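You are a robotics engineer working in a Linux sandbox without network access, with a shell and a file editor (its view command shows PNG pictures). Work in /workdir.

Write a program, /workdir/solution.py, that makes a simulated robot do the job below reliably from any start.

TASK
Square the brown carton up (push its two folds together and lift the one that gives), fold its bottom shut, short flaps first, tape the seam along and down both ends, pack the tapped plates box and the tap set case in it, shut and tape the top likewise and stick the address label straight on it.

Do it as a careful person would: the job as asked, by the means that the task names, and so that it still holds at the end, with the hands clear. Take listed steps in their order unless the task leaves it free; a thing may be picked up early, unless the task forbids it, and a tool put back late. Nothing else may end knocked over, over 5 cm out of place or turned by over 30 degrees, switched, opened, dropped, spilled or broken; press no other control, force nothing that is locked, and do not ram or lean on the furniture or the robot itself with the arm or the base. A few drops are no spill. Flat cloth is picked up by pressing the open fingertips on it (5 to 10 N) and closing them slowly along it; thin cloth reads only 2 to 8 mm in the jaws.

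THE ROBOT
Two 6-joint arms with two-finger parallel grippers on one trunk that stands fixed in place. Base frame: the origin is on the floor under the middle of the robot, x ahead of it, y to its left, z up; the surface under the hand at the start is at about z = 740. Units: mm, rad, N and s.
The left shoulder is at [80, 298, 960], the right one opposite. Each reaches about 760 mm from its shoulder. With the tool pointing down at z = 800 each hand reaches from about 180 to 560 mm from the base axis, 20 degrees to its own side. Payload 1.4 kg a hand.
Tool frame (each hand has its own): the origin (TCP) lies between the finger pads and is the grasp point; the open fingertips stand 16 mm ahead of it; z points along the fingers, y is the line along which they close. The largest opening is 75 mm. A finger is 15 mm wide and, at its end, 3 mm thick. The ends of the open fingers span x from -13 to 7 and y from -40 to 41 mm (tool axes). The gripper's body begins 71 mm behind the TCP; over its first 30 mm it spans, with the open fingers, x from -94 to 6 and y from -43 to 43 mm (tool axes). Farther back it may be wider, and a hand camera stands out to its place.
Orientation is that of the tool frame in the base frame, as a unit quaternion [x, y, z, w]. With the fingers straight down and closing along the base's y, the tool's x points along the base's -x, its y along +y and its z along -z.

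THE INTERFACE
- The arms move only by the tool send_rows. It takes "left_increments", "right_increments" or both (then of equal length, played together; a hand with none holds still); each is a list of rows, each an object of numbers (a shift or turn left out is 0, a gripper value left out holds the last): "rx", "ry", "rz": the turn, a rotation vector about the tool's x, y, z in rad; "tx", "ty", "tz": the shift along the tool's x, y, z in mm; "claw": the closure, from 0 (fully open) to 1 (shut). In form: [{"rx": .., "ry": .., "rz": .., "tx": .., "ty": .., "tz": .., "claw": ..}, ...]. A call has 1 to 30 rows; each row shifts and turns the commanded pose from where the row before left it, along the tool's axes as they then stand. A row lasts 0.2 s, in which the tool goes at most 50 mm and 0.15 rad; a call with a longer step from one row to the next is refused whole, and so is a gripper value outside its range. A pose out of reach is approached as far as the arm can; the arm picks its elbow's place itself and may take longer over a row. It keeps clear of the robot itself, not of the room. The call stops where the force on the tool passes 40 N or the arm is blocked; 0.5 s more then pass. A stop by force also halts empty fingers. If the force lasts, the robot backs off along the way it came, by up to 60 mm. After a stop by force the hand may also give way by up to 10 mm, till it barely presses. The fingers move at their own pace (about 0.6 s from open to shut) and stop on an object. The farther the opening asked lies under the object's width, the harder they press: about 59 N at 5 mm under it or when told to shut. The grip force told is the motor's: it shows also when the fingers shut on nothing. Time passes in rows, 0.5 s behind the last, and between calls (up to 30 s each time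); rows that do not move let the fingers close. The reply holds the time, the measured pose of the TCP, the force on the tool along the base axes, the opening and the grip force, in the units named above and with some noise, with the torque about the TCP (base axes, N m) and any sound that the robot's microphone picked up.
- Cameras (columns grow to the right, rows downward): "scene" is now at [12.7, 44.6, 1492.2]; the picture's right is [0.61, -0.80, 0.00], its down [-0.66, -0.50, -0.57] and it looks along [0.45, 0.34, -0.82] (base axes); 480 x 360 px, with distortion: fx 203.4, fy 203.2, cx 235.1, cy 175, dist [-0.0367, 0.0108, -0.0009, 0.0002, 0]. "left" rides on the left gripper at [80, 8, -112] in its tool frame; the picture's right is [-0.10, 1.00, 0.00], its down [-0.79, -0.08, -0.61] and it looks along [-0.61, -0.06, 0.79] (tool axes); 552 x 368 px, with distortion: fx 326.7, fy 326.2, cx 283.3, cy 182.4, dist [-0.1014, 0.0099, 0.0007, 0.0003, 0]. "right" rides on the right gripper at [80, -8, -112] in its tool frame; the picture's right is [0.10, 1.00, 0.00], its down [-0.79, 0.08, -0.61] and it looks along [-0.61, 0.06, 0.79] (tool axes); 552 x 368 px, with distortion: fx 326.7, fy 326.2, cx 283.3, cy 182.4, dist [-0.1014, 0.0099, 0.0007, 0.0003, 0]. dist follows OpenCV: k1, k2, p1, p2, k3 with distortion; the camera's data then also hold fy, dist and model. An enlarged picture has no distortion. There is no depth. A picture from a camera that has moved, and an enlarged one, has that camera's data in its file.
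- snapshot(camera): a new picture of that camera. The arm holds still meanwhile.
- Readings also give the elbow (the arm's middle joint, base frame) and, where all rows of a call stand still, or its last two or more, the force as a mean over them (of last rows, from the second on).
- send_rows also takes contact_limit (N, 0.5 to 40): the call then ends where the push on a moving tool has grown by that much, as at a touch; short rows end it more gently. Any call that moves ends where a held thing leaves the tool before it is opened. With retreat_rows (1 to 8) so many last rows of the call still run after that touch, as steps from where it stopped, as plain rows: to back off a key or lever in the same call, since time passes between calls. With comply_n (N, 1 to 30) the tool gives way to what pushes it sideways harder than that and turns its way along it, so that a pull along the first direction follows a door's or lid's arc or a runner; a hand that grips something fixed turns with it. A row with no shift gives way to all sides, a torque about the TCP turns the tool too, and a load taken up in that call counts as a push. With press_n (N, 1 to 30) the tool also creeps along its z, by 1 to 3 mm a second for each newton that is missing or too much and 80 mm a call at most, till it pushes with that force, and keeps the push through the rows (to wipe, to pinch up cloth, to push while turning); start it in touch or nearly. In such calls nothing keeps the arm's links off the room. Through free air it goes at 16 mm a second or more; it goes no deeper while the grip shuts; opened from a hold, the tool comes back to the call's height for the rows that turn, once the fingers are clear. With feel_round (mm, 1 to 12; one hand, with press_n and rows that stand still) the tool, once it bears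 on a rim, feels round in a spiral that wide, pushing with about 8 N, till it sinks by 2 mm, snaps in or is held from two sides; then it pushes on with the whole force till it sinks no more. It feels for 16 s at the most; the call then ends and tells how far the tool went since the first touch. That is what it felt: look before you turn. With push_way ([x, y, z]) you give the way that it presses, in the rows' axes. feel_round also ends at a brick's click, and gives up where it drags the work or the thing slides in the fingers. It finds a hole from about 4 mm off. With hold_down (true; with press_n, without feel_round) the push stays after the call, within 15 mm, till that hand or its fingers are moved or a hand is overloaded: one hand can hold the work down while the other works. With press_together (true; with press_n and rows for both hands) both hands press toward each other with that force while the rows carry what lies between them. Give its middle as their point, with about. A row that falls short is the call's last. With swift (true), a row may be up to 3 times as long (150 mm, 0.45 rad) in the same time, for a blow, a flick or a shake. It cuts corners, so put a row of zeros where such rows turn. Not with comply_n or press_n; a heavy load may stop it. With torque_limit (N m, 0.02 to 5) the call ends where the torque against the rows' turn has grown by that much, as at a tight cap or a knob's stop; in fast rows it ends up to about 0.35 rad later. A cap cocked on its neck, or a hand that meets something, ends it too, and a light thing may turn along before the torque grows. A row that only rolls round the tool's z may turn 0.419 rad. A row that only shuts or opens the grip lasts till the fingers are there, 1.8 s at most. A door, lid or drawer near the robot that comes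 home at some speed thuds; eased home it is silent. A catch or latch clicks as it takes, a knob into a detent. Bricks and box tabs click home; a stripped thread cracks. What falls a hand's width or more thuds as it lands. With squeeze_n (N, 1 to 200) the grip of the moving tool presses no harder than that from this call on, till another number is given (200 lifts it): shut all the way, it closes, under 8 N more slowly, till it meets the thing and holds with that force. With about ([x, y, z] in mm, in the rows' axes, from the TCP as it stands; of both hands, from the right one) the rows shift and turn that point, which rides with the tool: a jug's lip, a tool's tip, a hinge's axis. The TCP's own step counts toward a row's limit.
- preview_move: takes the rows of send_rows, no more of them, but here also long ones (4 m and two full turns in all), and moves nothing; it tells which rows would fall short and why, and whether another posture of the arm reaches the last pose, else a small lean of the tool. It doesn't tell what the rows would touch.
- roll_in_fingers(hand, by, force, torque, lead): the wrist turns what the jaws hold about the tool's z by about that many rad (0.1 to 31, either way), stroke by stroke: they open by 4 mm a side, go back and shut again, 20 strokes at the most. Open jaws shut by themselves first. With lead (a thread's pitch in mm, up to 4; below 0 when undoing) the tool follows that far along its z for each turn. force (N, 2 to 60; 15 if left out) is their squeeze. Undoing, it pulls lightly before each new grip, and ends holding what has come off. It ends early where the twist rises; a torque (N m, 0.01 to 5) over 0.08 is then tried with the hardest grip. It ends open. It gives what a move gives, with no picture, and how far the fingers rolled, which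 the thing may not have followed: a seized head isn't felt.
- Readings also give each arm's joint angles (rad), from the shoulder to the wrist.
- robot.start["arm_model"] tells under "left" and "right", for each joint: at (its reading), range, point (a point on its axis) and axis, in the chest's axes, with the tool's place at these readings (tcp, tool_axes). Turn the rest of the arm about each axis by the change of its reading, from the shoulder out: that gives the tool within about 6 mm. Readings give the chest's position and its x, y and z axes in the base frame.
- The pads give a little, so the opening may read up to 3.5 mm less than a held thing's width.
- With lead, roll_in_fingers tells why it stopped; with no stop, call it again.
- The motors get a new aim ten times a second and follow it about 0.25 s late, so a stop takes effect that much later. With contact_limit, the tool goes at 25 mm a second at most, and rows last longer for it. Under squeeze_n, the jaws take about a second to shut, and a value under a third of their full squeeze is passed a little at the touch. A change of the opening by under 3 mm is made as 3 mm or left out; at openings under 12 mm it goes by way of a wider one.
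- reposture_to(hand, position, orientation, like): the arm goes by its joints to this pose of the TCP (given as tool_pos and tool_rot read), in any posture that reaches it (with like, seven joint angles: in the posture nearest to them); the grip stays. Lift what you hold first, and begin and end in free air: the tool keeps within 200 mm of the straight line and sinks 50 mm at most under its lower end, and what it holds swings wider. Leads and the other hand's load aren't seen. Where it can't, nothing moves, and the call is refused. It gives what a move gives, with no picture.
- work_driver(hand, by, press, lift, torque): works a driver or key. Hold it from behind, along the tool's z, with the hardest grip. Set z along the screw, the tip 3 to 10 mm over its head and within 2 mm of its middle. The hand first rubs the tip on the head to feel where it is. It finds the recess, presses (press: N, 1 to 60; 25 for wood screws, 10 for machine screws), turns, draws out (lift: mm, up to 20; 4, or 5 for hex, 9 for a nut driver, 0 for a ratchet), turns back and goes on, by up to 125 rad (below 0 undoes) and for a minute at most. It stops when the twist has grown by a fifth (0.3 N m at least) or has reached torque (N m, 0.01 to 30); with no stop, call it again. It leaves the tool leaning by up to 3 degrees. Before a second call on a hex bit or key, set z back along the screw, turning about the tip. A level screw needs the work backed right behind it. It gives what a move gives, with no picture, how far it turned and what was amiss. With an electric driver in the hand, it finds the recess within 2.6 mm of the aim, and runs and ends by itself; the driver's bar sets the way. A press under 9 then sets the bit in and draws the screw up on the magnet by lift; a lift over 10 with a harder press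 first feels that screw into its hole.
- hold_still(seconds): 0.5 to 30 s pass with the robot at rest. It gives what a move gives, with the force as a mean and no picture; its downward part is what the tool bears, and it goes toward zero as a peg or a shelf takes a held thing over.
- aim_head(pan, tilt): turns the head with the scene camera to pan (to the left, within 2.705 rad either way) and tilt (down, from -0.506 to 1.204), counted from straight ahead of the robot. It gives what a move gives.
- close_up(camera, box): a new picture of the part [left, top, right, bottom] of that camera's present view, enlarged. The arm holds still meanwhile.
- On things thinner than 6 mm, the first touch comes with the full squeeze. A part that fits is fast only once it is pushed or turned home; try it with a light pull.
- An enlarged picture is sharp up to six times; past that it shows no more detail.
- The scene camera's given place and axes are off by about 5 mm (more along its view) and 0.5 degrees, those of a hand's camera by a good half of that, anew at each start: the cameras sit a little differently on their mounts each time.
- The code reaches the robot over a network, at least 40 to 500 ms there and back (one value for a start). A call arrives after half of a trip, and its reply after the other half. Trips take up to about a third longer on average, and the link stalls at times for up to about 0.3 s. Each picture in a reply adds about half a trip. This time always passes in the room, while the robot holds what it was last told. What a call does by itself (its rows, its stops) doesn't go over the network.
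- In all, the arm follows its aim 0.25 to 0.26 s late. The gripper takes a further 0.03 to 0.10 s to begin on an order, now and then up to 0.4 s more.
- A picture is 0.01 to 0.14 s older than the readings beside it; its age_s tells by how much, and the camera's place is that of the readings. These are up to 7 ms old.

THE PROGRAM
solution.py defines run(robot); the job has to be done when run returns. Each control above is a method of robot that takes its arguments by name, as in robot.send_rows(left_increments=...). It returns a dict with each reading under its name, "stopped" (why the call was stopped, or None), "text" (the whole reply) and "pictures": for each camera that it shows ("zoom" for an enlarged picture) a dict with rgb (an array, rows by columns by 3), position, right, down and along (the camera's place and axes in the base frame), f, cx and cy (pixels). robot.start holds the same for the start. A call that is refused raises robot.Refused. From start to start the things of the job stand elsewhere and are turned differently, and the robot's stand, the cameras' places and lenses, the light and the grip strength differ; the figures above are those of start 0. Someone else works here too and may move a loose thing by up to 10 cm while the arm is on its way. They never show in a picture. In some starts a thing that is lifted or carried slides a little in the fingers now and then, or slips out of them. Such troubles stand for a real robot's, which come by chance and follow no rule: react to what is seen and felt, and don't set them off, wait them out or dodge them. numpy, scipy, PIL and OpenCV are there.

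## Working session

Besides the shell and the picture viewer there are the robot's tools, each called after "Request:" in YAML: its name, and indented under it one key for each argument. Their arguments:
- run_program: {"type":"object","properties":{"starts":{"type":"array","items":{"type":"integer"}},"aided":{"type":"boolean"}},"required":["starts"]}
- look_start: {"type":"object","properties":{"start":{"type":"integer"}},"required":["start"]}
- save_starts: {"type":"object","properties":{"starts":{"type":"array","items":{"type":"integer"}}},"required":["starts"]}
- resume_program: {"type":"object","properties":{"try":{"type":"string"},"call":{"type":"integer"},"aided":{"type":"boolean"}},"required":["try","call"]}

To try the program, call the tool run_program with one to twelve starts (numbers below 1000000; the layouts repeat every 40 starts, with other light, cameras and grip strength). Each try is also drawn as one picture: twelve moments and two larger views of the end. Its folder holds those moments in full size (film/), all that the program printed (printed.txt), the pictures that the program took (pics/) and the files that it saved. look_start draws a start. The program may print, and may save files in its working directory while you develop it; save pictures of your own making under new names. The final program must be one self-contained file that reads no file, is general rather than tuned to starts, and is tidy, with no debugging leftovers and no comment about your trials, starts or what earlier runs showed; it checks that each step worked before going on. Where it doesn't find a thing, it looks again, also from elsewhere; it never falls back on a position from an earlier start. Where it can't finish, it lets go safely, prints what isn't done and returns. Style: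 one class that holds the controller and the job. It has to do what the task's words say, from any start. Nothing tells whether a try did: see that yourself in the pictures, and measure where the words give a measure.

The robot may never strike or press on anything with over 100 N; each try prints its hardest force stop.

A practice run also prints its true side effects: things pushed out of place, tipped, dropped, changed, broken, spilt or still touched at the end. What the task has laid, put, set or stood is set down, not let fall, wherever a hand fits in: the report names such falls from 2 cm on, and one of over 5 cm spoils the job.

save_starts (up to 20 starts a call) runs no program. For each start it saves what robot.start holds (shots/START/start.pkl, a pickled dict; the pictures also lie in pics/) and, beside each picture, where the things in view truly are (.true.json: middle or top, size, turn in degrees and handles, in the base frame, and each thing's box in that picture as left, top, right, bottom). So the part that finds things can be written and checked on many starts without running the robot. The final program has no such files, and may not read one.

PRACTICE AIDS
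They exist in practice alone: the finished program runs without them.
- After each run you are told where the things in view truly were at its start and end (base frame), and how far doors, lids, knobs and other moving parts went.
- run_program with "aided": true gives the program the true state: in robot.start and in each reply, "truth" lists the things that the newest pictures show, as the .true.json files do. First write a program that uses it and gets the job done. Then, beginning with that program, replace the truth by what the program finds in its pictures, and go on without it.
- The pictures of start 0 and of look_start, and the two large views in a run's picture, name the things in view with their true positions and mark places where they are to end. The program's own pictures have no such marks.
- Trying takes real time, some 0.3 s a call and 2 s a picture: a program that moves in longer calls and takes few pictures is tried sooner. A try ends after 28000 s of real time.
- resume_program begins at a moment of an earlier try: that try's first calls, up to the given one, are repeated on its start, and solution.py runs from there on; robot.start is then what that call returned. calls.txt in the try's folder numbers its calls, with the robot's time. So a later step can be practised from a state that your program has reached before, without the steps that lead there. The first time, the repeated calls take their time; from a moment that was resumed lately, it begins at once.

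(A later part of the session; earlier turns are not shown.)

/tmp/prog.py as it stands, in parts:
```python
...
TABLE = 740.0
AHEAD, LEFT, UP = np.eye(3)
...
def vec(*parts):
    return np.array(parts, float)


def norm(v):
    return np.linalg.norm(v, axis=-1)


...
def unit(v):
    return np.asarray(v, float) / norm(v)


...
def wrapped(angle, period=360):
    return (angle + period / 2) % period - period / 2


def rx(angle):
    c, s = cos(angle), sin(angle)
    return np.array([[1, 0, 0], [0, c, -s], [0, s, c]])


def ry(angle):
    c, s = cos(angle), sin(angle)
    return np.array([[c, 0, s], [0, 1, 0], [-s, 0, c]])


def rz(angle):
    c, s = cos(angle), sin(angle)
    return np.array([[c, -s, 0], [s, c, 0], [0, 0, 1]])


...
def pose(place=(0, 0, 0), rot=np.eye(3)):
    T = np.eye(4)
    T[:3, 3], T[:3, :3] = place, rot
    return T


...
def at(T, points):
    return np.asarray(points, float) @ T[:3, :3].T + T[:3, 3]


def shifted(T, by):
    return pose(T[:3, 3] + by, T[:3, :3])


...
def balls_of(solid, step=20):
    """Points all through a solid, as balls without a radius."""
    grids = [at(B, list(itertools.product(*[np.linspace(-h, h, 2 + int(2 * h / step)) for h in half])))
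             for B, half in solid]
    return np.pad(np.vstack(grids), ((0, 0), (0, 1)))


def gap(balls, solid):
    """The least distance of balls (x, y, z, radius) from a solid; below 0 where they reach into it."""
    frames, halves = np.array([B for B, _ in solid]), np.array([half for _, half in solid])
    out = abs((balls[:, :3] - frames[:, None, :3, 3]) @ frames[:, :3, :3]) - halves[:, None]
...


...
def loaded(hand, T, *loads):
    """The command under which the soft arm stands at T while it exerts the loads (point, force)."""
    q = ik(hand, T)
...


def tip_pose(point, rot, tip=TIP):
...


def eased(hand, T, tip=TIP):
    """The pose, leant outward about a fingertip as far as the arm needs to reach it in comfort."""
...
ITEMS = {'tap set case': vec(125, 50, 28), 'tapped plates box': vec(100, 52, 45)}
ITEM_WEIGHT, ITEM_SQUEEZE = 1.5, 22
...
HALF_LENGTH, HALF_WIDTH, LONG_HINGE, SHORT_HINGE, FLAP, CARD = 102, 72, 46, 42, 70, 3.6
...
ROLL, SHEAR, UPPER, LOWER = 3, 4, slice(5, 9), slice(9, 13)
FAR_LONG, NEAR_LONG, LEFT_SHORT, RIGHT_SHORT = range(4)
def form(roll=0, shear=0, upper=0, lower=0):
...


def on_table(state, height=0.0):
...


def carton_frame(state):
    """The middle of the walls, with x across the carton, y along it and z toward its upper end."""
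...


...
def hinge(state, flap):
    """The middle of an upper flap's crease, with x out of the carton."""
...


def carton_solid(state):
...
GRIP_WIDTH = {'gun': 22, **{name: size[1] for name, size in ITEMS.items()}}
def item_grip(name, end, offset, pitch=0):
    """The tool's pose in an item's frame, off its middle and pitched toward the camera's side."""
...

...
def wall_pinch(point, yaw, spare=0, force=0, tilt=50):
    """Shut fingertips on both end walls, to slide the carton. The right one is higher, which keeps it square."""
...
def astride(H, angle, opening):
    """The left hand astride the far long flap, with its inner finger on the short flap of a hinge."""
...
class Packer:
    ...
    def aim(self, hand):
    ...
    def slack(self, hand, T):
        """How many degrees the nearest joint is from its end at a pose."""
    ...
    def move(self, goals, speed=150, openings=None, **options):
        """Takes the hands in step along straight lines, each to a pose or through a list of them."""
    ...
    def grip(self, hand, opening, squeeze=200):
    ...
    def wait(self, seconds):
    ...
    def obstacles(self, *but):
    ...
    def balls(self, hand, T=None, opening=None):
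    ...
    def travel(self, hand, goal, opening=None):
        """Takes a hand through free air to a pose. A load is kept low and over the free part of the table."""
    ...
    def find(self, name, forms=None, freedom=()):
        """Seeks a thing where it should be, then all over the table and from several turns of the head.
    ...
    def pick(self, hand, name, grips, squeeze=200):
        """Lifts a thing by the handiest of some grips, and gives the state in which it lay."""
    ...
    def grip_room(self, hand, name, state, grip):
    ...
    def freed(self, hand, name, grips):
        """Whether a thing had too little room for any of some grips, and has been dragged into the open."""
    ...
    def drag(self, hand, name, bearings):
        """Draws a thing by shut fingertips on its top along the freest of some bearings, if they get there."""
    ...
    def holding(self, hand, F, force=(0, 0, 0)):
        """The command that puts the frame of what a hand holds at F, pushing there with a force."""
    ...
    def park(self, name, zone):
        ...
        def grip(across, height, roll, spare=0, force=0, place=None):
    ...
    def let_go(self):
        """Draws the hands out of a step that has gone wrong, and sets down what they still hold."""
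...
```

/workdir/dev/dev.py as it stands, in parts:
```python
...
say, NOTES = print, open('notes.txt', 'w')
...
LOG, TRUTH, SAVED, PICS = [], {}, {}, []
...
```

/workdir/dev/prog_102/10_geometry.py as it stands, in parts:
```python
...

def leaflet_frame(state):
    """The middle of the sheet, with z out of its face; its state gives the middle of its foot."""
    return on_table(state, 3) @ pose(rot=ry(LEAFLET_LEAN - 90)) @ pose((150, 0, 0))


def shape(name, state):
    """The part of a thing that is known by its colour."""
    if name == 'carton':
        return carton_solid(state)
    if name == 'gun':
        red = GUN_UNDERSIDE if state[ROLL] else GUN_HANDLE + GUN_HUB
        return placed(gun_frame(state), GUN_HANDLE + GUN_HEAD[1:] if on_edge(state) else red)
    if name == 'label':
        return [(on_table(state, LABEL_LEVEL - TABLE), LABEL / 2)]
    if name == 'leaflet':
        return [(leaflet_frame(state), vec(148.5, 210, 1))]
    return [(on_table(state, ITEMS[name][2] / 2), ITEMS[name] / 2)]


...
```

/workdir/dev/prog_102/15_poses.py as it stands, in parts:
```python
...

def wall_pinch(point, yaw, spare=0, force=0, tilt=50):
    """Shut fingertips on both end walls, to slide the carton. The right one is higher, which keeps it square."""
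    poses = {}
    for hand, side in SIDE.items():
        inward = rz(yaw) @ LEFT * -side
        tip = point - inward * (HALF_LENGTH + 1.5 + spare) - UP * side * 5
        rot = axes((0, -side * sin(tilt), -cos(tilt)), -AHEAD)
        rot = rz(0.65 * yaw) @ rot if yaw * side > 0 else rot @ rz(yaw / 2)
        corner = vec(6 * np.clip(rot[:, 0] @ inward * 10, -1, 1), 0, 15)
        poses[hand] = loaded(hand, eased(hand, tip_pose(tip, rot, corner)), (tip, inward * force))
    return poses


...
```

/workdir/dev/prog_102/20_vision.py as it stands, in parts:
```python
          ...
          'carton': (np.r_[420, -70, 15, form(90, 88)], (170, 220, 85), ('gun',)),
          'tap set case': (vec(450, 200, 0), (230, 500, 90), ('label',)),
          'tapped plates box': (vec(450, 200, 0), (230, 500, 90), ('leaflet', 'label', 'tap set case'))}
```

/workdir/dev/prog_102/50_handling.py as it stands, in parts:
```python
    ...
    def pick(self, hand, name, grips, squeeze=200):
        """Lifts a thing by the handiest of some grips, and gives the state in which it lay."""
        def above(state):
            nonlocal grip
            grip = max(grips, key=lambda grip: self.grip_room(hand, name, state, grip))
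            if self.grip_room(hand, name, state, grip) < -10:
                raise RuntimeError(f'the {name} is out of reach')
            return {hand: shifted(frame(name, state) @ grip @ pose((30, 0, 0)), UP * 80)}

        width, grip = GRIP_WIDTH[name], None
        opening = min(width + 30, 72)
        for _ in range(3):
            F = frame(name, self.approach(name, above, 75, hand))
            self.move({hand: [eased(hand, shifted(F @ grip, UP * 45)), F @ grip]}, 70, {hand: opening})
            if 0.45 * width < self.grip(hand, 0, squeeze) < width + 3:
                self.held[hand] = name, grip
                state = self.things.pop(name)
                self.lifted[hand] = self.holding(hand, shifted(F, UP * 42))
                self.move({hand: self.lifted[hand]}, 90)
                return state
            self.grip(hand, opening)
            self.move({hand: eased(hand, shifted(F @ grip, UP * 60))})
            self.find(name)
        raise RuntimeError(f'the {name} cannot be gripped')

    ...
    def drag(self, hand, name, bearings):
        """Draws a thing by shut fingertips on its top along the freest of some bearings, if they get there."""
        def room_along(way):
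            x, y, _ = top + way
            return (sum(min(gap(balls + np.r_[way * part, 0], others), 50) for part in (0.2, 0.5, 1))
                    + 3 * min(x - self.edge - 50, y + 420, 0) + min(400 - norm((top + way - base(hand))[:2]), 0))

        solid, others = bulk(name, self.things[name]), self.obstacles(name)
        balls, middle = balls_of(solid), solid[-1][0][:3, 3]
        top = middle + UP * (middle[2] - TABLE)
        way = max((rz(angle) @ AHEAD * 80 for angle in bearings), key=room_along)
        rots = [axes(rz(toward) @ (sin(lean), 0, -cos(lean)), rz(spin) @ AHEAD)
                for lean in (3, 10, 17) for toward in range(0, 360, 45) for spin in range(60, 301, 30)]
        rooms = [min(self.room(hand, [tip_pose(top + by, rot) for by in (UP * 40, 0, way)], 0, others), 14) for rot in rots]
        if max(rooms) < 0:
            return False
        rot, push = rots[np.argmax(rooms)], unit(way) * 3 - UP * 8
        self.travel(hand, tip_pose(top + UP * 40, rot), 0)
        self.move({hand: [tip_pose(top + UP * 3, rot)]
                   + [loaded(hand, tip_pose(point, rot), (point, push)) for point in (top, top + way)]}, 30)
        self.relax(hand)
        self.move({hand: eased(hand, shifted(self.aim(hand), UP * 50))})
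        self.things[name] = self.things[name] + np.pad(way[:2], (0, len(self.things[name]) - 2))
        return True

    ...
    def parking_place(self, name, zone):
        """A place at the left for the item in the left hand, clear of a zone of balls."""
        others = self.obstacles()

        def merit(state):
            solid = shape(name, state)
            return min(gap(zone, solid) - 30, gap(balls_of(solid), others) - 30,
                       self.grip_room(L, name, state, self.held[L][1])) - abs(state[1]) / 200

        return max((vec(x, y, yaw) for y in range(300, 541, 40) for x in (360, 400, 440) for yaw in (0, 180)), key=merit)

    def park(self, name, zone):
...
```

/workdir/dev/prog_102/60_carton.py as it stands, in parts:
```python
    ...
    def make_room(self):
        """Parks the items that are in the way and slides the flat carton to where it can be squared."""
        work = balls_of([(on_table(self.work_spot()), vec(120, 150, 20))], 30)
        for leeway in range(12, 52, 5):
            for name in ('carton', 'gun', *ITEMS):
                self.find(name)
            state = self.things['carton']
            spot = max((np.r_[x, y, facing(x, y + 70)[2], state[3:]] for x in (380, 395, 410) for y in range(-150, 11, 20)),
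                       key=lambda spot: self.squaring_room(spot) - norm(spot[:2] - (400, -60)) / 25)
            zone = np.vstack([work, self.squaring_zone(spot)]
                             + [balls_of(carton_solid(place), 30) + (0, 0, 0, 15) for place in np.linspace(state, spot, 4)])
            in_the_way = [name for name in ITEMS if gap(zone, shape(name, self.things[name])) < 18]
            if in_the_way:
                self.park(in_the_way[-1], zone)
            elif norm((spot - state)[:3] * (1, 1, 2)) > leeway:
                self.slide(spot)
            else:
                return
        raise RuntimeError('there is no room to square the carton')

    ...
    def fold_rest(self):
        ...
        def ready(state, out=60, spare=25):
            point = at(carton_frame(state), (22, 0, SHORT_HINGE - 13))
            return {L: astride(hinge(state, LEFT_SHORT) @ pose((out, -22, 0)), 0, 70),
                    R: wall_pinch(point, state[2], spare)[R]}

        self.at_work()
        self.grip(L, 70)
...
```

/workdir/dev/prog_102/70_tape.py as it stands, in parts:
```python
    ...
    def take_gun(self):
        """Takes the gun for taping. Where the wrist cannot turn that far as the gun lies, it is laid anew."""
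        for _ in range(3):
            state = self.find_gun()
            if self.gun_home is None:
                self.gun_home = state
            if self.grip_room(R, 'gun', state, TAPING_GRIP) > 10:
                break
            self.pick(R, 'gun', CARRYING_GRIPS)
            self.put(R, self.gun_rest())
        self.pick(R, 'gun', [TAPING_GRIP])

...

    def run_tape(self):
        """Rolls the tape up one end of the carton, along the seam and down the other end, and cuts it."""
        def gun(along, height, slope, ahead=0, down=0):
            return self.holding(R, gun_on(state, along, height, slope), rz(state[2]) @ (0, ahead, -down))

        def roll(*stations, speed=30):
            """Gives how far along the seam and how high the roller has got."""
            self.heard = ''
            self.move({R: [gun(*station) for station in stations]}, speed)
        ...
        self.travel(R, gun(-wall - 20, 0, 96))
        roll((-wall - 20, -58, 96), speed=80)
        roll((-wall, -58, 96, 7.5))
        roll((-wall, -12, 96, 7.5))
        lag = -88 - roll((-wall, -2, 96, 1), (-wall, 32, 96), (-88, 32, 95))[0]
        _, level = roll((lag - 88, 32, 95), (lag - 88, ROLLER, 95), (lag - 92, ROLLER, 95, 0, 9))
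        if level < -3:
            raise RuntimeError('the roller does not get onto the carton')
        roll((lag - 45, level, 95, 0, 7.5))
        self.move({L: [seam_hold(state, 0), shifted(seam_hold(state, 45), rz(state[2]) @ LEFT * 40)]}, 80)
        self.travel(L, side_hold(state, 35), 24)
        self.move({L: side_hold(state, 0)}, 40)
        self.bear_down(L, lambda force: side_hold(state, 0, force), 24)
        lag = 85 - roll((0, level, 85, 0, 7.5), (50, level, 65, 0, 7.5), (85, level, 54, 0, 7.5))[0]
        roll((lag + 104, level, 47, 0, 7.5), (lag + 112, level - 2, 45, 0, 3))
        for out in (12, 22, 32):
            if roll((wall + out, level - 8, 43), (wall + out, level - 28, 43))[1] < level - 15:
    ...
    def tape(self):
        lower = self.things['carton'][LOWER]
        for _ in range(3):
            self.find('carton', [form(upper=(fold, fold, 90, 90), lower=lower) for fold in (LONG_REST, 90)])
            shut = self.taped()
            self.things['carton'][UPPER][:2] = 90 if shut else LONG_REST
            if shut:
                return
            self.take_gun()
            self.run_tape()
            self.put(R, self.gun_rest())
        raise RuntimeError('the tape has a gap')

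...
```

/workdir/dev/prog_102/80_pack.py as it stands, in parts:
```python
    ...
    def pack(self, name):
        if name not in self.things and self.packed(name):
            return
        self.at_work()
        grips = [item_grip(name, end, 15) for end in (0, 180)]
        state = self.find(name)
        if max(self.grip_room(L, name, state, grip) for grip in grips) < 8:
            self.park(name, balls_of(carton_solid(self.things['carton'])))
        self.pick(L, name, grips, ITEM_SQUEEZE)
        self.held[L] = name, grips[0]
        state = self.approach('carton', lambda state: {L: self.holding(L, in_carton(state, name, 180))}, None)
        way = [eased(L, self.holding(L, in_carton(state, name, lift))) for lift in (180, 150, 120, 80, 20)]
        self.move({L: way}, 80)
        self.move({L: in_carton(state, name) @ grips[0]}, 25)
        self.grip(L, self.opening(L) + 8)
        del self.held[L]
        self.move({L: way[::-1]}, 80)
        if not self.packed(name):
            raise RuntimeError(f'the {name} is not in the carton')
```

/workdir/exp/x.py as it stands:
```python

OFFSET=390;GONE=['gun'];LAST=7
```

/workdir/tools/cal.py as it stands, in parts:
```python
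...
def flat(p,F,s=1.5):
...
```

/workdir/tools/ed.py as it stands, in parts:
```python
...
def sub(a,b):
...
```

```bash
cd /workdir && ./show balls_of && python3 - <<'E'
exec(open('tools/ed.py').read())
# items that do not lie flat
sub('''def leaflet_frame(state):''','''# An item's state goes on with its roll, its pitch and its lift off the table; these are some that a fall may leave.
ITEM_RESTS = [(0, 0, 0), (0, 0, 28), (0, 0, 45), *((roll, 0, 0) for roll in (30, -30, 60, -60, 90)),
              *((0, pitch, 0) for pitch in (20, -20, 40, -40, 90))]


def item_frame(name, state):
    roll, pitch, lift = state[3:]
    rot = ry(pitch) @ rx(roll)
    return on_table(state, lift + abs(rot[2]) @ ITEMS[name] / 2) @ pose(rot=rot)


def leaflet_frame(state):''')
sub("    return [(on_table(state, ITEMS[name][2] / 2), ITEMS[name] / 2)]","    return [(item_frame(name, state), ITEMS[name] / 2)]")
sub("'tap set case': (vec(450, 200, 0), ","'tap set case': (vec(450, 200, 0, 0, 0, 0), ")
sub("'tapped plates box': (vec(450, 200, 0), ","'tapped plates box': (vec(450, 200, 0, 0, 0, 0), ")
sub("""        return max((vec(x, y, yaw) for y in range(300, 541, 40) for x in (360, 400, 440) for yaw in (0, 180)), key=merit)
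""","""        return max((vec(x, y, yaw, 0, 0, 0) for y in range(300, 541, 40) for x in (360, 400, 440) for yaw in (0, 180)),
                   key=merit)

    def find_item(self, name):
        \"\"\"An item's state. If it has fallen on its side or onto something, it is first drawn down flat.\"\"\"
        for _ in range(0 if name in self.things else 4):
            state = self.find(name, ITEM_RESTS, (12, 12))
            if norm(state[3:] / (15, 10, 15)) < 1:
                break
            self.drag(L, name, state[2] + vec(90, -90) if abs(state[ROLL]) > 75 else range(0, 360, 20))
            del self.things[name]
        return self.find(name, ITEM_RESTS[:1])
""")
sub("""            for name in ('carton', 'gun', *ITEMS):
                self.find(name)
            state = self.things['carton']
""","""            for name in sorted(ITEMS, key=lambda name: name in self.things):  # one that has fallen may hide the other
                self.find_item(name)
            self.find('gun')
            state = self.find('carton')
""")
sub("""        state = self.find(name)
        if max(self.grip_room(L""","""        state = self.find_item(name)
        if max(self.grip_room(L""")
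sub("""        top = middle + UP * (middle[2] - TABLE)
""","""        top = np.r_[middle[:2], balls[norm(balls[:, :2] - middle[:2]) < 18, 2].max()]
""")
sub("""        rot, push = rots[np.argmax(rooms)], unit(way) * 3 - UP * 8
        self.travel(hand, tip_pose(top + UP * 40, rot), 0)
        self.move({hand: [tip_pose(top + UP * 3, rot)]
                   + [loaded(hand, tip_pose(point, rot), (point, push)) for point in (top, top + way)]}, 30)
""","""        T = tip_pose(top, rots[np.argmax(rooms)])
        self.travel(hand, shifted(T, UP * 40), 0)
        for height in range(18, -37, -6):
            self.move({hand: shifted(T, UP * height)}, 40)
            if self.readings[hand + '_wrist_force'][2] > 11:
                break
        self.move({hand: shifted(self.aim(hand), way)}, 30)
""")
# a thing moved into a corner while the hand is on its way
sub("""            if self.grip_room(hand, name, state, grip) < -10:
                raise RuntimeError(f'the {name} is out of reach')
""","""            if self.grip_room(hand, name, state, grip) < np.clip(expected - 3, -10, 3):
                raise RuntimeError(f'there is no room to grip the {name}')
""")
sub("""        width, grip = GRIP_WIDTH[name], None
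        opening = min(width + 30, 72)
""","""        width, grip = GRIP_WIDTH[name], None
        opening = min(width + 30, 72)
        expected = max(self.grip_room(hand, name, self.things[name], grip) for grip in grips)
""")
# backing hand clear of the leaflet
sub("def wall_pinch(point, yaw, spare=0, force=0, tilt=50):","def wall_pinch(point, yaw, spare=0, force=0, tilt=50, follow=0.65):")
sub("rot = rz(0.65 * yaw) @ rot if","rot = rz(follow * yaw) @ rot if")
sub("""            point = at(carton_frame(state), (22, 0, SHORT_HINGE - 13))
            return {L: astride(hinge(state, LEFT_SHORT) @ pose((out, -22, 0)), 0, 70),
                    R: wall_pinch(point, state[2], spare)[R]}
""","""            point = at(carton_frame(state), (22, 0, SHORT_HINGE - 13))
            roomy = gap(self.balls(R, wall_pinch(point, state[2], 25)[R], 0), self.obstacles('carton')) > 10
            return {L: astride(hinge(state, LEFT_SHORT) @ pose((out, -22, 0)), 0, 70),
                    R: wall_pinch(point, state[2], spare, **({} if roomy else {'tilt': 40, 'follow': 0.35}))[R]}
""")
# later passes of the tape press harder
import re
f='prog/70_tape.py';s=open(f).read()
s=s.replace("def run_tape(self):","def run_tape(self, press):").replace(", 0, 7.5)",", 0, press)")
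s=s.replace("""        for _ in range(3):
            self.find('carton', [form(upper=(fold""","""        for press in (7.5, 9.5, 10.5):
            self.find('carton', [form(upper=(fold""").replace("self.run_tape()","self.run_tape(press)")
open(f,'w').write(s)
E
cat > exp/d21.py <<'E'

def ti(n):
    t=TRUTH[n];return '%s y%.0f t%.0f'%(np.int32(t['centre']),t['yaw'],t['tilt'])
def experiment(p):
    for n in ITEMS:
        p.things[n]=np.r_[p.things[n][:3],0,0,0]
    for k,(dx,dy),yaw,up in CASES:
        name,other=list(ITEMS)[k],list(ITEMS)[1-k]
        try:
            p.find(name);p.find(other)
            zone=balls_of(carton_solid(p.things['carton']))
            if norm(p.things[other][:2]-(390,420))>70 or abs(wrapped(p.things[other][2],180))>20: p.park(other,zone);p.find(name)
            grips=[item_grip(name,e,0,pi) for pi in (0,15,-15) for e in (0,180)]
            if p.freed(L,name,grips): p.find(name)
            p.pick(L,name,grips,ITEM_SQUEEZE)
            o=p.things[other]
            Fs=[on_table(o,ITEMS[other][2]+ITEMS[name][2]/2+up)@pose((dx,dy,0),rz(yaw+e)) for e in (0,180)]
            p.travel(L,eased(L,max((p.holding(L,F) for F in Fs),key=lambda T:p.slack(L,T))))
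            p.grip(L,75);del p.held[L];p.let_go();p.wait(1)
            a=ti(name);n0=len(LOG);t0=time.process_time()
            s=p.find_item(name)
            say(name[:6],a,'->',ti(name),'seen',np.int32(s[:3]),'drags',sum(l['who'][-2:]==['drag','travel'] for l in LOG[n0:]),'calls',len(LOG)-n0,'cpu %.0f'%(time.process_time()-t0),'#%d'%(n0+OFFSET))
        except RuntimeError as e:
            say(name[:6],ti(name),'FAIL',str(e)[:70],'#%d'%(len(LOG)+OFFSET),*['%s:%d' % (f.name, f.lineno) for f in traceback.extract_tb(e.__traceback__)[1:]]);p.let_go()
E
echo "
CASES=[(0,(0,50),90,15),(1,(0,45),90,15),(0,(0,38),0,25),(1,(0,36),0,25),(0,(0,0),20,10),(1,(0,0),20,10)]" > exp/x.py; ./build -r 103_start113 9 exp/d21.py exp/x.py
```

```text
def balls_of(solid, step=20):
    """Points all through a solid, as balls without a radius."""
    grids = [at(B, list(itertools.product(*[np.linspace(-h, h, 2 + int(2 * h / step)) for h in half])))
             for B, half in solid]
    return np.pad(np.vstack(grids), ((0, 0), (0, 1)))

resume 103_start113 478
```

```bash
cd /workdir && ls && cat exp/d21.py && cat exp/x.py && cat exp/mid.py && cat build
```

```text
__pycache__
build
dev
exp
mk
pics
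prog
runs
shots
show
solution.py
src
start0
tools
view

def ti(n):
    t=TRUTH[n];return '%s y%.0f t%.0f'%(np.int32(t['centre']),t['yaw'],t['tilt'])
def experiment(p):
    for n in ITEMS:
        p.things[n]=np.r_[p.things[n][:3],0,0,0]
    for k,(dx,dy),yaw,up in CASES:
        name,other=list(ITEMS)[k],list(ITEMS)[1-k]
        try:
            p.find(name);p.find(other)
            zone=balls_of(carton_solid(p.things['carton']))
            if norm(p.things[other][:2]-(390,420))>70 or abs(wrapped(p.things[other][2],180))>20: p.park(other,zone);p.find(name)
            grips=[item_grip(name,e,0,pi) for pi in (0,15,-15) for e in (0,180)]
            if p.freed(L,name,grips): p.find(name)
            p.pick(L,name,grips,ITEM_SQUEEZE)
            o=p.things[other]
            Fs=[on_table(o,ITEMS[other][2]+ITEMS[name][2]/2+up)@pose((dx,dy,0),rz(yaw+e)) for e in (0,180)]
            p.travel(L,eased(L,max((p.holding(L,F) for F in Fs),key=lambda T:p.slack(L,T))))
            p.grip(L,75);del p.held[L];p.let_go();p.wait(1)
            a=ti(name);n0=len(LOG);t0=time.process_time()
            s=p.find_item(name)
            say(name[:6],a,'->',ti(name),'seen',np.int32(s[:3]),'drags',sum(l['who'][-2:]==['drag','travel'] for l in LOG[n0:]),'calls',len(LOG)-n0,'cpu %.0f'%(time.process_time()-t0),'#%d'%(n0+OFFSET))
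        except RuntimeError as e:
            say(name[:6],ti(name),'FAIL',str(e)[:70],'#%d'%(len(LOG)+OFFSET),*['%s:%d' % (f.name, f.lineno) for f in traceback.extract_tb(e.__traceback__)[1:]]);p.let_go()

CASES=[(0,(0,50),90,15),(1,(0,45),90,15),(0,(0,38),0,25),(1,(0,36),0,25),(0,(0,0),20,10),(1,(0,0),20,10)]

_experiment=experiment
def experiment(p):
    for n in GONE: p.things.pop(n,None)
    for h in SIDE:
        p.sent[h]=p.read_pose(h);p.renew_aim(h)
    _experiment(p)
#!/usr/bin/env python3
"""build [final] | [-r RUN[_startS] KEY] exp files"""
import sys,glob,pickle,zlib,base64,os,py_compile
os.chdir('/workdir');a=sys.argv[1:]
s=''.join(open(f).read() for f in sorted(glob.glob('prog/*.py')))
open('/tmp/prog.py','w').write(s)
if a!=['final']:
    res,off,key=None,0,None
    if a and a[0]=='-r':
        d=glob.glob('runs/%s*'%a[1])[0] if '_' not in a[1] else 'runs/'+a[1]
        D=pickle.loads(zlib.decompress(open(glob.glob(d+'/**/log.pkl',recursive=True)[0],'rb').read()))
        key=int(a[2]) if a[2].isdigit() else a[2]
        off,state,readings=D['saved'][key];res=base64.b64encode(zlib.compress(pickle.dumps((state,readings)))).decode()
        print('resume',os.path.basename(d),off);a=a[3:]
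    s+='\n\nRESUME, OFFSET, FIRST = %r, %d, %r\n'%(res,off,key)+open('dev/dev.py').read()+''.join(open(f).read() for f in a)
open('solution.py','w').write(s);py_compile.compile('solution.py',doraise=True)
```

```bash
cd /workdir && diff -r dev/prog_102 prog | head -400; wc -l prog/*
```

```text
diff -r dev/prog_102/10_geometry.py prog/10_geometry.py
326a327,337
> # An item's state goes on with its roll, its pitch and its lift off the table; these are some that a fall may leave.
> ITEM_RESTS = [(0, 0, 0), (0, 0, 28), (0, 0, 45), *((roll, 0, 0) for roll in (30, -30, 60, -60, 90)),
>               *((0, pitch, 0) for pitch in (20, -20, 40, -40, 90))]
> 
> 
> def item_frame(name, state):
>     roll, pitch, lift = state[3:]
>     rot = ry(pitch) @ rx(roll)
>     return on_table(state, lift + abs(rot[2]) @ ITEMS[name] / 2) @ pose(rot=rot)
> 
> 
343c354
<     return [(on_table(state, ITEMS[name][2] / 2), ITEMS[name] / 2)]
---
>     return [(item_frame(name, state), ITEMS[name] / 2)]
diff -r dev/prog_102/15_poses.py prog/15_poses.py
104c104
< def wall_pinch(point, yaw, spare=0, force=0, tilt=50):
---
> def wall_pinch(point, yaw, spare=0, force=0, tilt=50, follow=0.65):
111c111
<         rot = rz(0.65 * yaw) @ rot if yaw * side > 0 else rot @ rz(yaw / 2)
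---
>         rot = rz(follow * yaw) @ rot if yaw * side > 0 else rot @ rz(yaw / 2)
diff -r dev/prog_102/20_vision.py prog/20_vision.py
299,300c299,300
<           'tap set case': (vec(450, 200, 0), (230, 500, 90), ('label',)),
<           'tapped plates box': (vec(450, 200, 0), (230, 500, 90), ('leaflet', 'label', 'tap set case'))}
---
>           'tap set case': (vec(450, 200, 0, 0, 0, 0), (230, 500, 90), ('label',)),
>           'tapped plates box': (vec(450, 200, 0, 0, 0, 0), (230, 500, 90), ('leaflet', 'label', 'tap set case'))}
diff -r dev/prog_102/50_handling.py prog/50_handling.py
9,10c9,10
<             if self.grip_room(hand, name, state, grip) < -10:
<                 raise RuntimeError(f'the {name} is out of reach')
---
>             if self.grip_room(hand, name, state, grip) < np.clip(expected - 3, -10, 3):
>                 raise RuntimeError(f'there is no room to grip the {name}')
14a15
>         expected = max(self.grip_room(hand, name, self.things[name], grip) for grip in grips)
48c49
<         top = middle + UP * (middle[2] - TABLE)
---
>         top = np.r_[middle[:2], balls[norm(balls[:, :2] - middle[:2]) < 18, 2].max()]
55,58c56,62
<         rot, push = rots[np.argmax(rooms)], unit(way) * 3 - UP * 8
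<         self.travel(hand, tip_pose(top + UP * 40, rot), 0)
<         self.move({hand: [tip_pose(top + UP * 3, rot)]
<                    + [loaded(hand, tip_pose(point, rot), (point, push)) for point in (top, top + way)]}, 30)
---
>         T = tip_pose(top, rots[np.argmax(rooms)])
>         self.travel(hand, shifted(T, UP * 40), 0)
>         for height in range(18, -37, -6):
>             self.move({hand: shifted(T, UP * height)}, 40)
>             if self.readings[hand + '_wrist_force'][2] > 11:
>                 break
>         self.move({hand: shifted(self.aim(hand), way)}, 30)
94c98,109
<         return max((vec(x, y, yaw) for y in range(300, 541, 40) for x in (360, 400, 440) for yaw in (0, 180)), key=merit)
---
>         return max((vec(x, y, yaw, 0, 0, 0) for y in range(300, 541, 40) for x in (360, 400, 440) for yaw in (0, 180)),
>                    key=merit)
> 
>     def find_item(self, name):
>         """An item's state. If it has fallen on its side or onto something, it is first drawn down flat."""
>         for _ in range(0 if name in self.things else 4):
>             state = self.find(name, ITEM_RESTS, (12, 12))
>             if norm(state[3:] / (15, 10, 15)) < 1:
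>                 break
>             self.drag(L, name, state[2] + vec(90, -90) if abs(state[ROLL]) > 75 else range(0, 360, 20))
>             del self.things[name]
>         return self.find(name, ITEM_RESTS[:1])
diff -r dev/prog_102/60_carton.py prog/60_carton.py
23,25c23,26
<             for name in ('carton', 'gun', *ITEMS):
<                 self.find(name)
<             state = self.things['carton']
---
>             for name in sorted(ITEMS, key=lambda name: name in self.things):  # one that has fallen may hide the other
>                 self.find_item(name)
>             self.find('gun')
>             state = self.find('carton')
271a273
>             roomy = gap(self.balls(R, wall_pinch(point, state[2], 25)[R], 0), self.obstacles('carton')) > 10
273c275
<                     R: wall_pinch(point, state[2], spare)[R]}
---
>                     R: wall_pinch(point, state[2], spare, **({} if roomy else {'tilt': 40, 'follow': 0.35}))[R]}
diff -r dev/prog_102/70_tape.py prog/70_tape.py
76c76
<     def run_tape(self):
---
>     def run_tape(self, press):
99c99
<         roll((lag - 45, level, 95, 0, 7.5))
---
>         roll((lag - 45, level, 95, 0, press))
104,105c104,105
<         lag = 85 - roll((0, level, 85, 0, 7.5), (50, level, 65, 0, 7.5), (85, level, 54, 0, 7.5))[0]
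<         roll((lag + 104, level, 47, 0, 7.5), (lag + 112, level - 2, 45, 0, 3))
---
>         lag = 85 - roll((0, level, 85, 0, press), (50, level, 65, 0, press), (85, level, 54, 0, press))[0]
>         roll((lag + 104, level, 47, 0, press), (lag + 112, level - 2, 45, 0, 3))
125c125
<         for _ in range(3):
---
>         for press in (7.5, 9.5, 10.5):
132c132
<             self.run_tape()
---
>             self.run_tape(press)
diff -r dev/prog_102/80_pack.py prog/80_pack.py
17c17
<         state = self.find(name)
---
>         state = self.find_item(name)
  374 prog/10_geometry.py
  171 prog/15_poses.py
  300 prog/20_vision.py
  205 prog/30_motion.py
  175 prog/40_look.py
  117 prog/50_handling.py
  296 prog/60_carton.py
  145 prog/70_tape.py
   30 prog/80_pack.py
   50 prog/85_label.py
   70 prog/90_job.py
 1933 total
```

Request:
resume_program:
  try: "103_start113"
  call: 478
  aided: true

```text
start 113: the program ran to its end; ended at 888 s after 3 calls; force stops 0; side effects: none; picture: runs/104_start113/film.png
truly, at the start (base frame, mm): brown carton middle [453.0, -34.0, 742.0], turned -93.0 degrees; tapped plates box middle [282.0, 164.0, 762.0], turned -86.0 degrees; brown carton inside top [413.0, -33.0, 813.0], turned -93.0 degrees; tap set case middle [470.0, 175.0, 754.0], turned 17.0 degrees; address label middle [544.0, 307.0, 815.0], turned -60.0 degrees; brown carton front bottom flap middle [372.0, -31.0, 742.0], turned to 0.0 degrees (shut 90.0, open 0.0); brown carton left bottom flap middle [377.0, -1.0, 748.0], turned to 0.0 degrees (shut 90.0, open 0.0); brown carton back bottom flap middle [365.0, -170.0, 751.0], turned to 0.0 degrees (shut 90.0, open 0.0); brown carton left wall middle [454.0, -4.0, 748.0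], turned to 2.0 degrees (shut 90.0, open 0.0); label feeder middle [567.0, 320.0, 777.0], turned -60.0 degrees; brown carton back wall middle [447.0, -174.0, 751.0], turned to 178.0 degrees (shut 90.0, open 0.0); brown carton left top flap middle [532.0, -8.0, 748.0], turned to 0.0 degrees (shut 90.0, open 0.0); brown carton front top flap middle [534.0, -38.0, 742.0], turned to 0.0 degrees (shut 90.0, open 0.0); brown carton back top flap middle [528.0, -178.0, 751.0], turned to 0.0 degrees (shut 90.0, open 0.0); leaflet middle [667.0, -8.0, 873.0], turned -92.0 degrees; thick washer middle [103.0, 501.0, 774.0], turned 0.0 degrees
truly, at the end (base frame, mm): brown carton middle [431.0, 32.0, 787.0], turned -32.0 degrees; tapped plates box middle [360.0, 384.0, 762.0], turned 0.0 degrees; brown carton inside top [393.0, -29.0, 748.0], turned -32.0 degrees; tap set case middle [353.0, 503.0, 754.0], turned 0.0 degrees; address label middle [544.0, 307.0, 815.0], turned -60.0 degrees; thick washer middle [163.0, 501.0, 774.0], turned 0.0 degrees; knurled thumb nut middle [163.0, 558.0, 773.0], turned 0.0 degrees; jig parts board middle [133.0, 615.0, 759.0], turned 0.0 degrees; red tape gun middle [423.0, -381.0, 769.0], turned 64.0 degrees; jig base middle [-67.0, 545.0, 780.0], turned 0.0 degrees; brown carton back top flap middle [361.0, -94.0, 869.0], turned to -0.0 degrees (shut 90.0, open 0.0); label feeder middle [567.0, 320.0, 777.0], turned -60.0 degrees
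truly, parts that move: brown carton front bottom flap turns from 90 (shut) to 0 (open) degrees: 0 at the start, 0 to 90.4 on the way, 90.2 at the end; brown carton left bottom flap turns from 90 (shut) to 0 (open) degrees: 0 at the start, -0.9 to 101.3 on the way, 89.9 at the end; brown carton back bottom flap turns from 90 (shut) to 0 (open) degrees: 0 at the start, 0 to 90.4 on the way, 90.3 at the end; brown carton left wall turns from 90 (shut) to 0 (open) degrees: 2 at the start, 2 to 135 on the way, 87.3 at the end; brown carton back wall turns from 90 (shut) to 0 (open) degrees: 178 at the start, 45 to 178 on the way, 92.7 at the end; brown carton left top flap turns from 90 (shut) to 0 (open) degrees: 0 at the start, 0 to 2.8 on the way, 1.4 at the end; brown carton front top flap turns from 90 (shut) to 0 (open) degrees: 0 at the start, -1.5 to 10.9 on the way, 1.1 at the end; brown carton back top flap turns from 90 (shut) to 0 (open) degrees: 0 at the start, -0.8 to 8 on the way, -0 at the end
experiment:2093 freed:1262 <genexpr>:1262 grip_room:1258 obstacles:971 <genexpr>:971 bulk:365 shape:354 item_frame:333 ValueError('not enough values to unpack (expected 3, got 0)')
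```

```bash
cd /workdir && cat prog/50_handling.py prog/80_pack.py prog/90_job.py; ./show find
```

```text
    # Picking and placing

    def pick(self, hand, name, grips, squeeze=200):
        """Lifts a thing by the handiest of some grips, and gives the state in which it lay."""
        def above(state):
            nonlocal grip
            grip = max(grips, key=lambda grip: self.grip_room(hand, name, state, grip))
            if self.grip_room(hand, name, state, grip) < np.clip(expected - 3, -10, 3):
                raise RuntimeError(f'there is no room to grip the {name}')
            return {hand: shifted(frame(name, state) @ grip @ pose((30, 0, 0)), UP * 80)}

        width, grip = GRIP_WIDTH[name], None
        opening = min(width + 30, 72)
        expected = max(self.grip_room(hand, name, self.things[name], grip) for grip in grips)
        for _ in range(3):
            F = frame(name, self.approach(name, above, 75, hand))
            self.move({hand: [eased(hand, shifted(F @ grip, UP * 45)), F @ grip]}, 70, {hand: opening})
            if 0.45 * width < self.grip(hand, 0, squeeze) < width + 3:
                self.held[hand] = name, grip
                state = self.things.pop(name)
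                self.lifted[hand] = self.holding(hand, shifted(F, UP * 42))
                self.move({hand: self.lifted[hand]}, 90)
                return state
            self.grip(hand, opening)
            self.move({hand: eased(hand, shifted(F @ grip, UP * 60))})
            self.find(name)
        raise RuntimeError(f'the {name} cannot be gripped')

    def grip_room(self, hand, name, state, grip):
        T = frame(name, state) @ grip
        return min(self.room(hand, [shifted(T, UP * height) for height in (0, 8, 55)], GRIP_WIDTH[name] + 20,
                             self.obstacles(name)), 16)

    def freed(self, hand, name, grips):
        """Whether a thing had too little room for any of some grips, and has been dragged into the open."""
        cramped = max(self.grip_room(hand, name, self.things[name], grip) for grip in grips) < 4
        return cramped and self.drag(hand, name, range(0, 360, 20))

    def drag(self, hand, name, bearings):
        """Draws a thing by shut fingertips on its top along the freest of some bearings, if they get there."""
        def room_along(way):
            x, y, _ = top + way
            return (sum(min(gap(balls + np.r_[way * part, 0], others), 50) for part in (0.2, 0.5, 1))
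                    + 3 * min(x - self.edge - 50, y + 420, 0) + min(400 - norm((top + way - base(hand))[:2]), 0))

        solid, others = bulk(name, self.things[name]), self.obstacles(name)
        balls, middle = balls_of(solid), solid[-1][0][:3, 3]
        top = np.r_[middle[:2], balls[norm(balls[:, :2] - middle[:2]) < 18, 2].max()]
        way = max((rz(angle) @ AHEAD * 80 for angle in bearings), key=room_along)
        rots = [axes(rz(toward) @ (sin(lean), 0, -cos(lean)), rz(spin) @ AHEAD)
                for lean in (3, 10, 17) for toward in range(0, 360, 45) for spin in range(60, 301, 30)]
        rooms = [min(self.room(hand, [tip_pose(top + by, rot) for by in (UP * 40, 0, way)], 0, others), 14) for rot in rots]
        if max(rooms) < 0:
            return False
        T = tip_pose(top, rots[np.argmax(rooms)])
        self.travel(hand, shifted(T, UP * 40), 0)
        for height in range(18, -37, -6):
            self.move({hand: shifted(T, UP * height)}, 40)
            if self.readings[hand + '_wrist_force'][2] > 11:
                break
        self.move({hand: shifted(self.aim(hand), way)}, 30)
        self.relax(hand)
        self.move({hand: eased(hand, shifted(self.aim(hand), UP * 50))})
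        self.things[name] = self.things[name] + np.pad(way[:2], (0, len(self.things[name]) - 2))
        return True

    def holding(self, hand, F, force=(0, 0, 0)):
        """The command that puts the frame of what a hand holds at F, pushing there with a force."""
        name, grip = self.held[hand]
        weight = (at(F, GUN_MIDDLE), UP * GUN_WEIGHT) if name == 'gun' else (F[:3, 3], UP * ITEM_WEIGHT)
        return loaded(hand, F @ grip, weight, (F[:3, 3], vec(*force)))

    def put(self, hand, state):
        """Sets what a hand holds down on the table. If it has slid in the fingers, it is felt to get there early."""
        name, grip = self.held[hand]
        F = frame(name, state)
        self.travel(hand, self.holding(hand, shifted(F, UP * 40)))
        for T in [self.holding(hand, shifted(F, UP * height)) for height in (32, 24, 16, 8)] + [F @ grip]:
            if self.readings[hand + '_wrist_force'][2] < 14:
                self.move({hand: T}, 40)
        self.release(hand, state)

    def release(self, hand, state):
        self.grip(hand, self.opening(hand) + 20)
        self.things[self.held.pop(hand)[0]] = state
        self.move({hand: shifted(self.aim(hand), UP * 55)})

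    def parking_place(self, name, zone):
        """A place at the left for the item in the left hand, clear of a zone of balls."""
        others = self.obstacles()

        def merit(state):
            solid = shape(name, state)
            return min(gap(zone, solid) - 30, gap(balls_of(solid), others) - 30,
                       self.grip_room(L, name, state, self.held[L][1])) - abs(state[1]) / 200

        return max((vec(x, y, yaw, 0, 0, 0) for y in range(300, 541, 40) for x in (360, 400, 440) for yaw in (0, 180)),
                   key=merit)

    def find_item(self, name):
        """An item's state. If it has fallen on its side or onto something, it is first drawn down flat."""
        for _ in range(0 if name in self.things else 4):
            state = self.find(name, ITEM_RESTS, (12, 12))
            if norm(state[3:] / (15, 10, 15)) < 1:
                break
            self.drag(L, name, state[2] + vec(90, -90) if abs(state[ROLL]) > 75 else range(0, 360, 20))
            del self.things[name]
        return self.find(name, ITEM_RESTS[:1])

    def park(self, name, zone):
        grips = [item_grip(name, end, offset, pitch)
                 for offset in (0, 20, -20) for pitch in (0, 15, -15, 30) for end in (0, 180)]
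        if self.freed(L, name, grips):
            self.find(name)
        self.pick(L, name, grips, ITEM_SQUEEZE)
        self.put(L, self.parking_place(name, zone))

    # Packing

    def packed(self, name):
        """Whether the scene camera sees an item at its place in the carton."""
        state = self.find('carton')
        picture = self.view(corners(carton_solid(state)))
        red, _, blue = channels(picture, self.grey)
        share = (red - blue < 0.25)[silhouette(picture, [(in_carton(state, name), ITEMS[name] / 2)], -8)].mean()
        return share > 0.3

    def pack(self, name):
        if name not in self.things and self.packed(name):
            return
        self.at_work()
        grips = [item_grip(name, end, 15) for end in (0, 180)]
        state = self.find_item(name)
        if max(self.grip_room(L, name, state, grip) for grip in grips) < 8:
            self.park(name, balls_of(carton_solid(self.things['carton'])))
        self.pick(L, name, grips, ITEM_SQUEEZE)
        self.held[L] = name, grips[0]
        state = self.approach('carton', lambda state: {L: self.holding(L, in_carton(state, name, 180))}, None)
        way = [eased(L, self.holding(L, in_carton(state, name, lift))) for lift in (180, 150, 120, 80, 20)]
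        self.move({L: way}, 80)
        self.move({L: in_carton(state, name) @ grips[0]}, 25)
        self.grip(L, self.opening(L) + 8)
        del self.held[L]
        self.move({L: way[::-1]}, 80)
        if not self.packed(name):
            raise RuntimeError(f'the {name} is not in the carton')

    # The job

    def let_go(self):
        """Draws the hands out of a step that has gone wrong, and sets down what they still hold."""
        for hand in (R, L):
            name = self.held.get(hand, [None])[0]
            if name in GRIP_WIDTH and self.opening(hand) < 0.45 * GRIP_WIDTH[name]:
                del self.held[hand]
            self.relax(hand)
            if hand not in self.held:
                self.grip(hand, self.opening(hand) + 8)
        for hand in (R, L):
            way = [eased(hand, shifted(self.aim(hand), UP * (20 if hand in self.held else 50)))]
            while len(way) < 10 and gap(self.balls(hand, way[-1]), self.obstacles()[len(ROBOT):] + TABLE_TOP) < 20:
                way.append(eased(hand, shifted(way[-1], UP * 20)))
            self.move({hand: way}, 60)
            self.stand_clear(hand)
        for hand, (name, _) in list(self.held.items()):
            if name == 'gun':
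                self.put(hand, self.gun_rest())
            elif name in ITEMS:
                self.put(hand, self.parking_place(name, balls_of(carton_solid(self.things['carton']))))
        self.stand_clear()

    def attempt(self, step):
        """Whether a step works within a few tries. After each that fails, the hands let go."""
        def works(action):
            try:
                action()
                return True
            except (RuntimeError, self.robot.Refused) as trouble:
                print(f'Trouble: {trouble}')
                return False

        for _ in range(6):
            if works(step):
                return True
            for _ in range(3):
                if works(self.let_go):
                    break
        return False

    def steps(self):
        return [('find the things', self.calibrate),
                ('square the carton', self.square),
                ('stand it bottom up', self.stand_up),
                ('move it to the work spot', self.settle),
                ('fold the first bottom flap', self.crease_short),
                ('fold the other bottom flaps', self.fold_rest),
                ('tape the bottom', self.tape),
                ('turn the carton upright', self.turn_upright),
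                ('move it back to the work spot', self.settle),
                *((f'pack the {name}', lambda name=name: self.pack(name)) for name in ITEMS),
                ('fold the first top flap', self.crease_short),
                ('fold the other top flaps', self.fold_rest),
                ('tape the top', self.tape),
                ('stick the label on', self.label),
                ('press the label down', self.press_label),
                ('put the tape gun back', self.return_gun)]

    def work(self):
        steps = self.steps()
        while steps and self.attempt(steps[0][1]):
            del steps[0]
        print('Not done: ' + '; '.join(task for task, _ in steps) if steps else 'The carton is packed, taped and labelled.')


def run(robot):
    Packer(robot).work()
    def find(self, name, forms=None, freedom=()):
        """Seeks a thing where it should be, then all over the table and from several turns of the head.
        A lying carton has nearly the outline of a standing one, so its shading decides between those."""
        def closely(states, favour=0):
            picture = self.view(corners(shape(name, states[0])))
            seen = [self.spot(name, picture, state, (20, 20, 10), freedom) for state in states]
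            return [(state, fit, fit + favour + (shading_fit(picture, carton_solid(state)) if shaded else 0))
                    for state, fit in seen if fit > 0.7]

        self.stand_clear()
        middle, span, _ = SOUGHT[name]
        forms = forms or [self.things.get(name, middle)[3:]]
        shaded = name == 'carton' and len({rest[0] for rest in forms}) > 1
        found = closely([np.r_[self.things[name][:3], rest] for rest in forms], 0.05) if name in self.things else []
        for pan, enough in ((0, 0.88 + shaded), (0.35, 0), (-0.3, 0)):
            if any(fit > enough for _, fit, _ in found):
                break
            self.turn_head(pan)
            overview = self.overview()
            for rest in forms:
                seen = [self.spot(name, overview, np.r_[middle[:3] + UP * span * sector, rest], vec(1, 1, 0.25) * span)
                        for sector in (-0.75, -0.25, 0.25, 0.75)]
                for state, _ in sorted(seen, key=lambda pair: -pair[1])[:2]:
                    state[2] = middle[2] + wrapped(state[2] - middle[2], 360 if name == 'gun' else 180)
                    found += closely([state])
        self.turn_head(0)
        if not found:
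            raise RuntimeError(f'the {name} is not to be seen')
        self.things[name] = max(found, key=lambda sight: sight[2])[0]
        return self.things[name]
```

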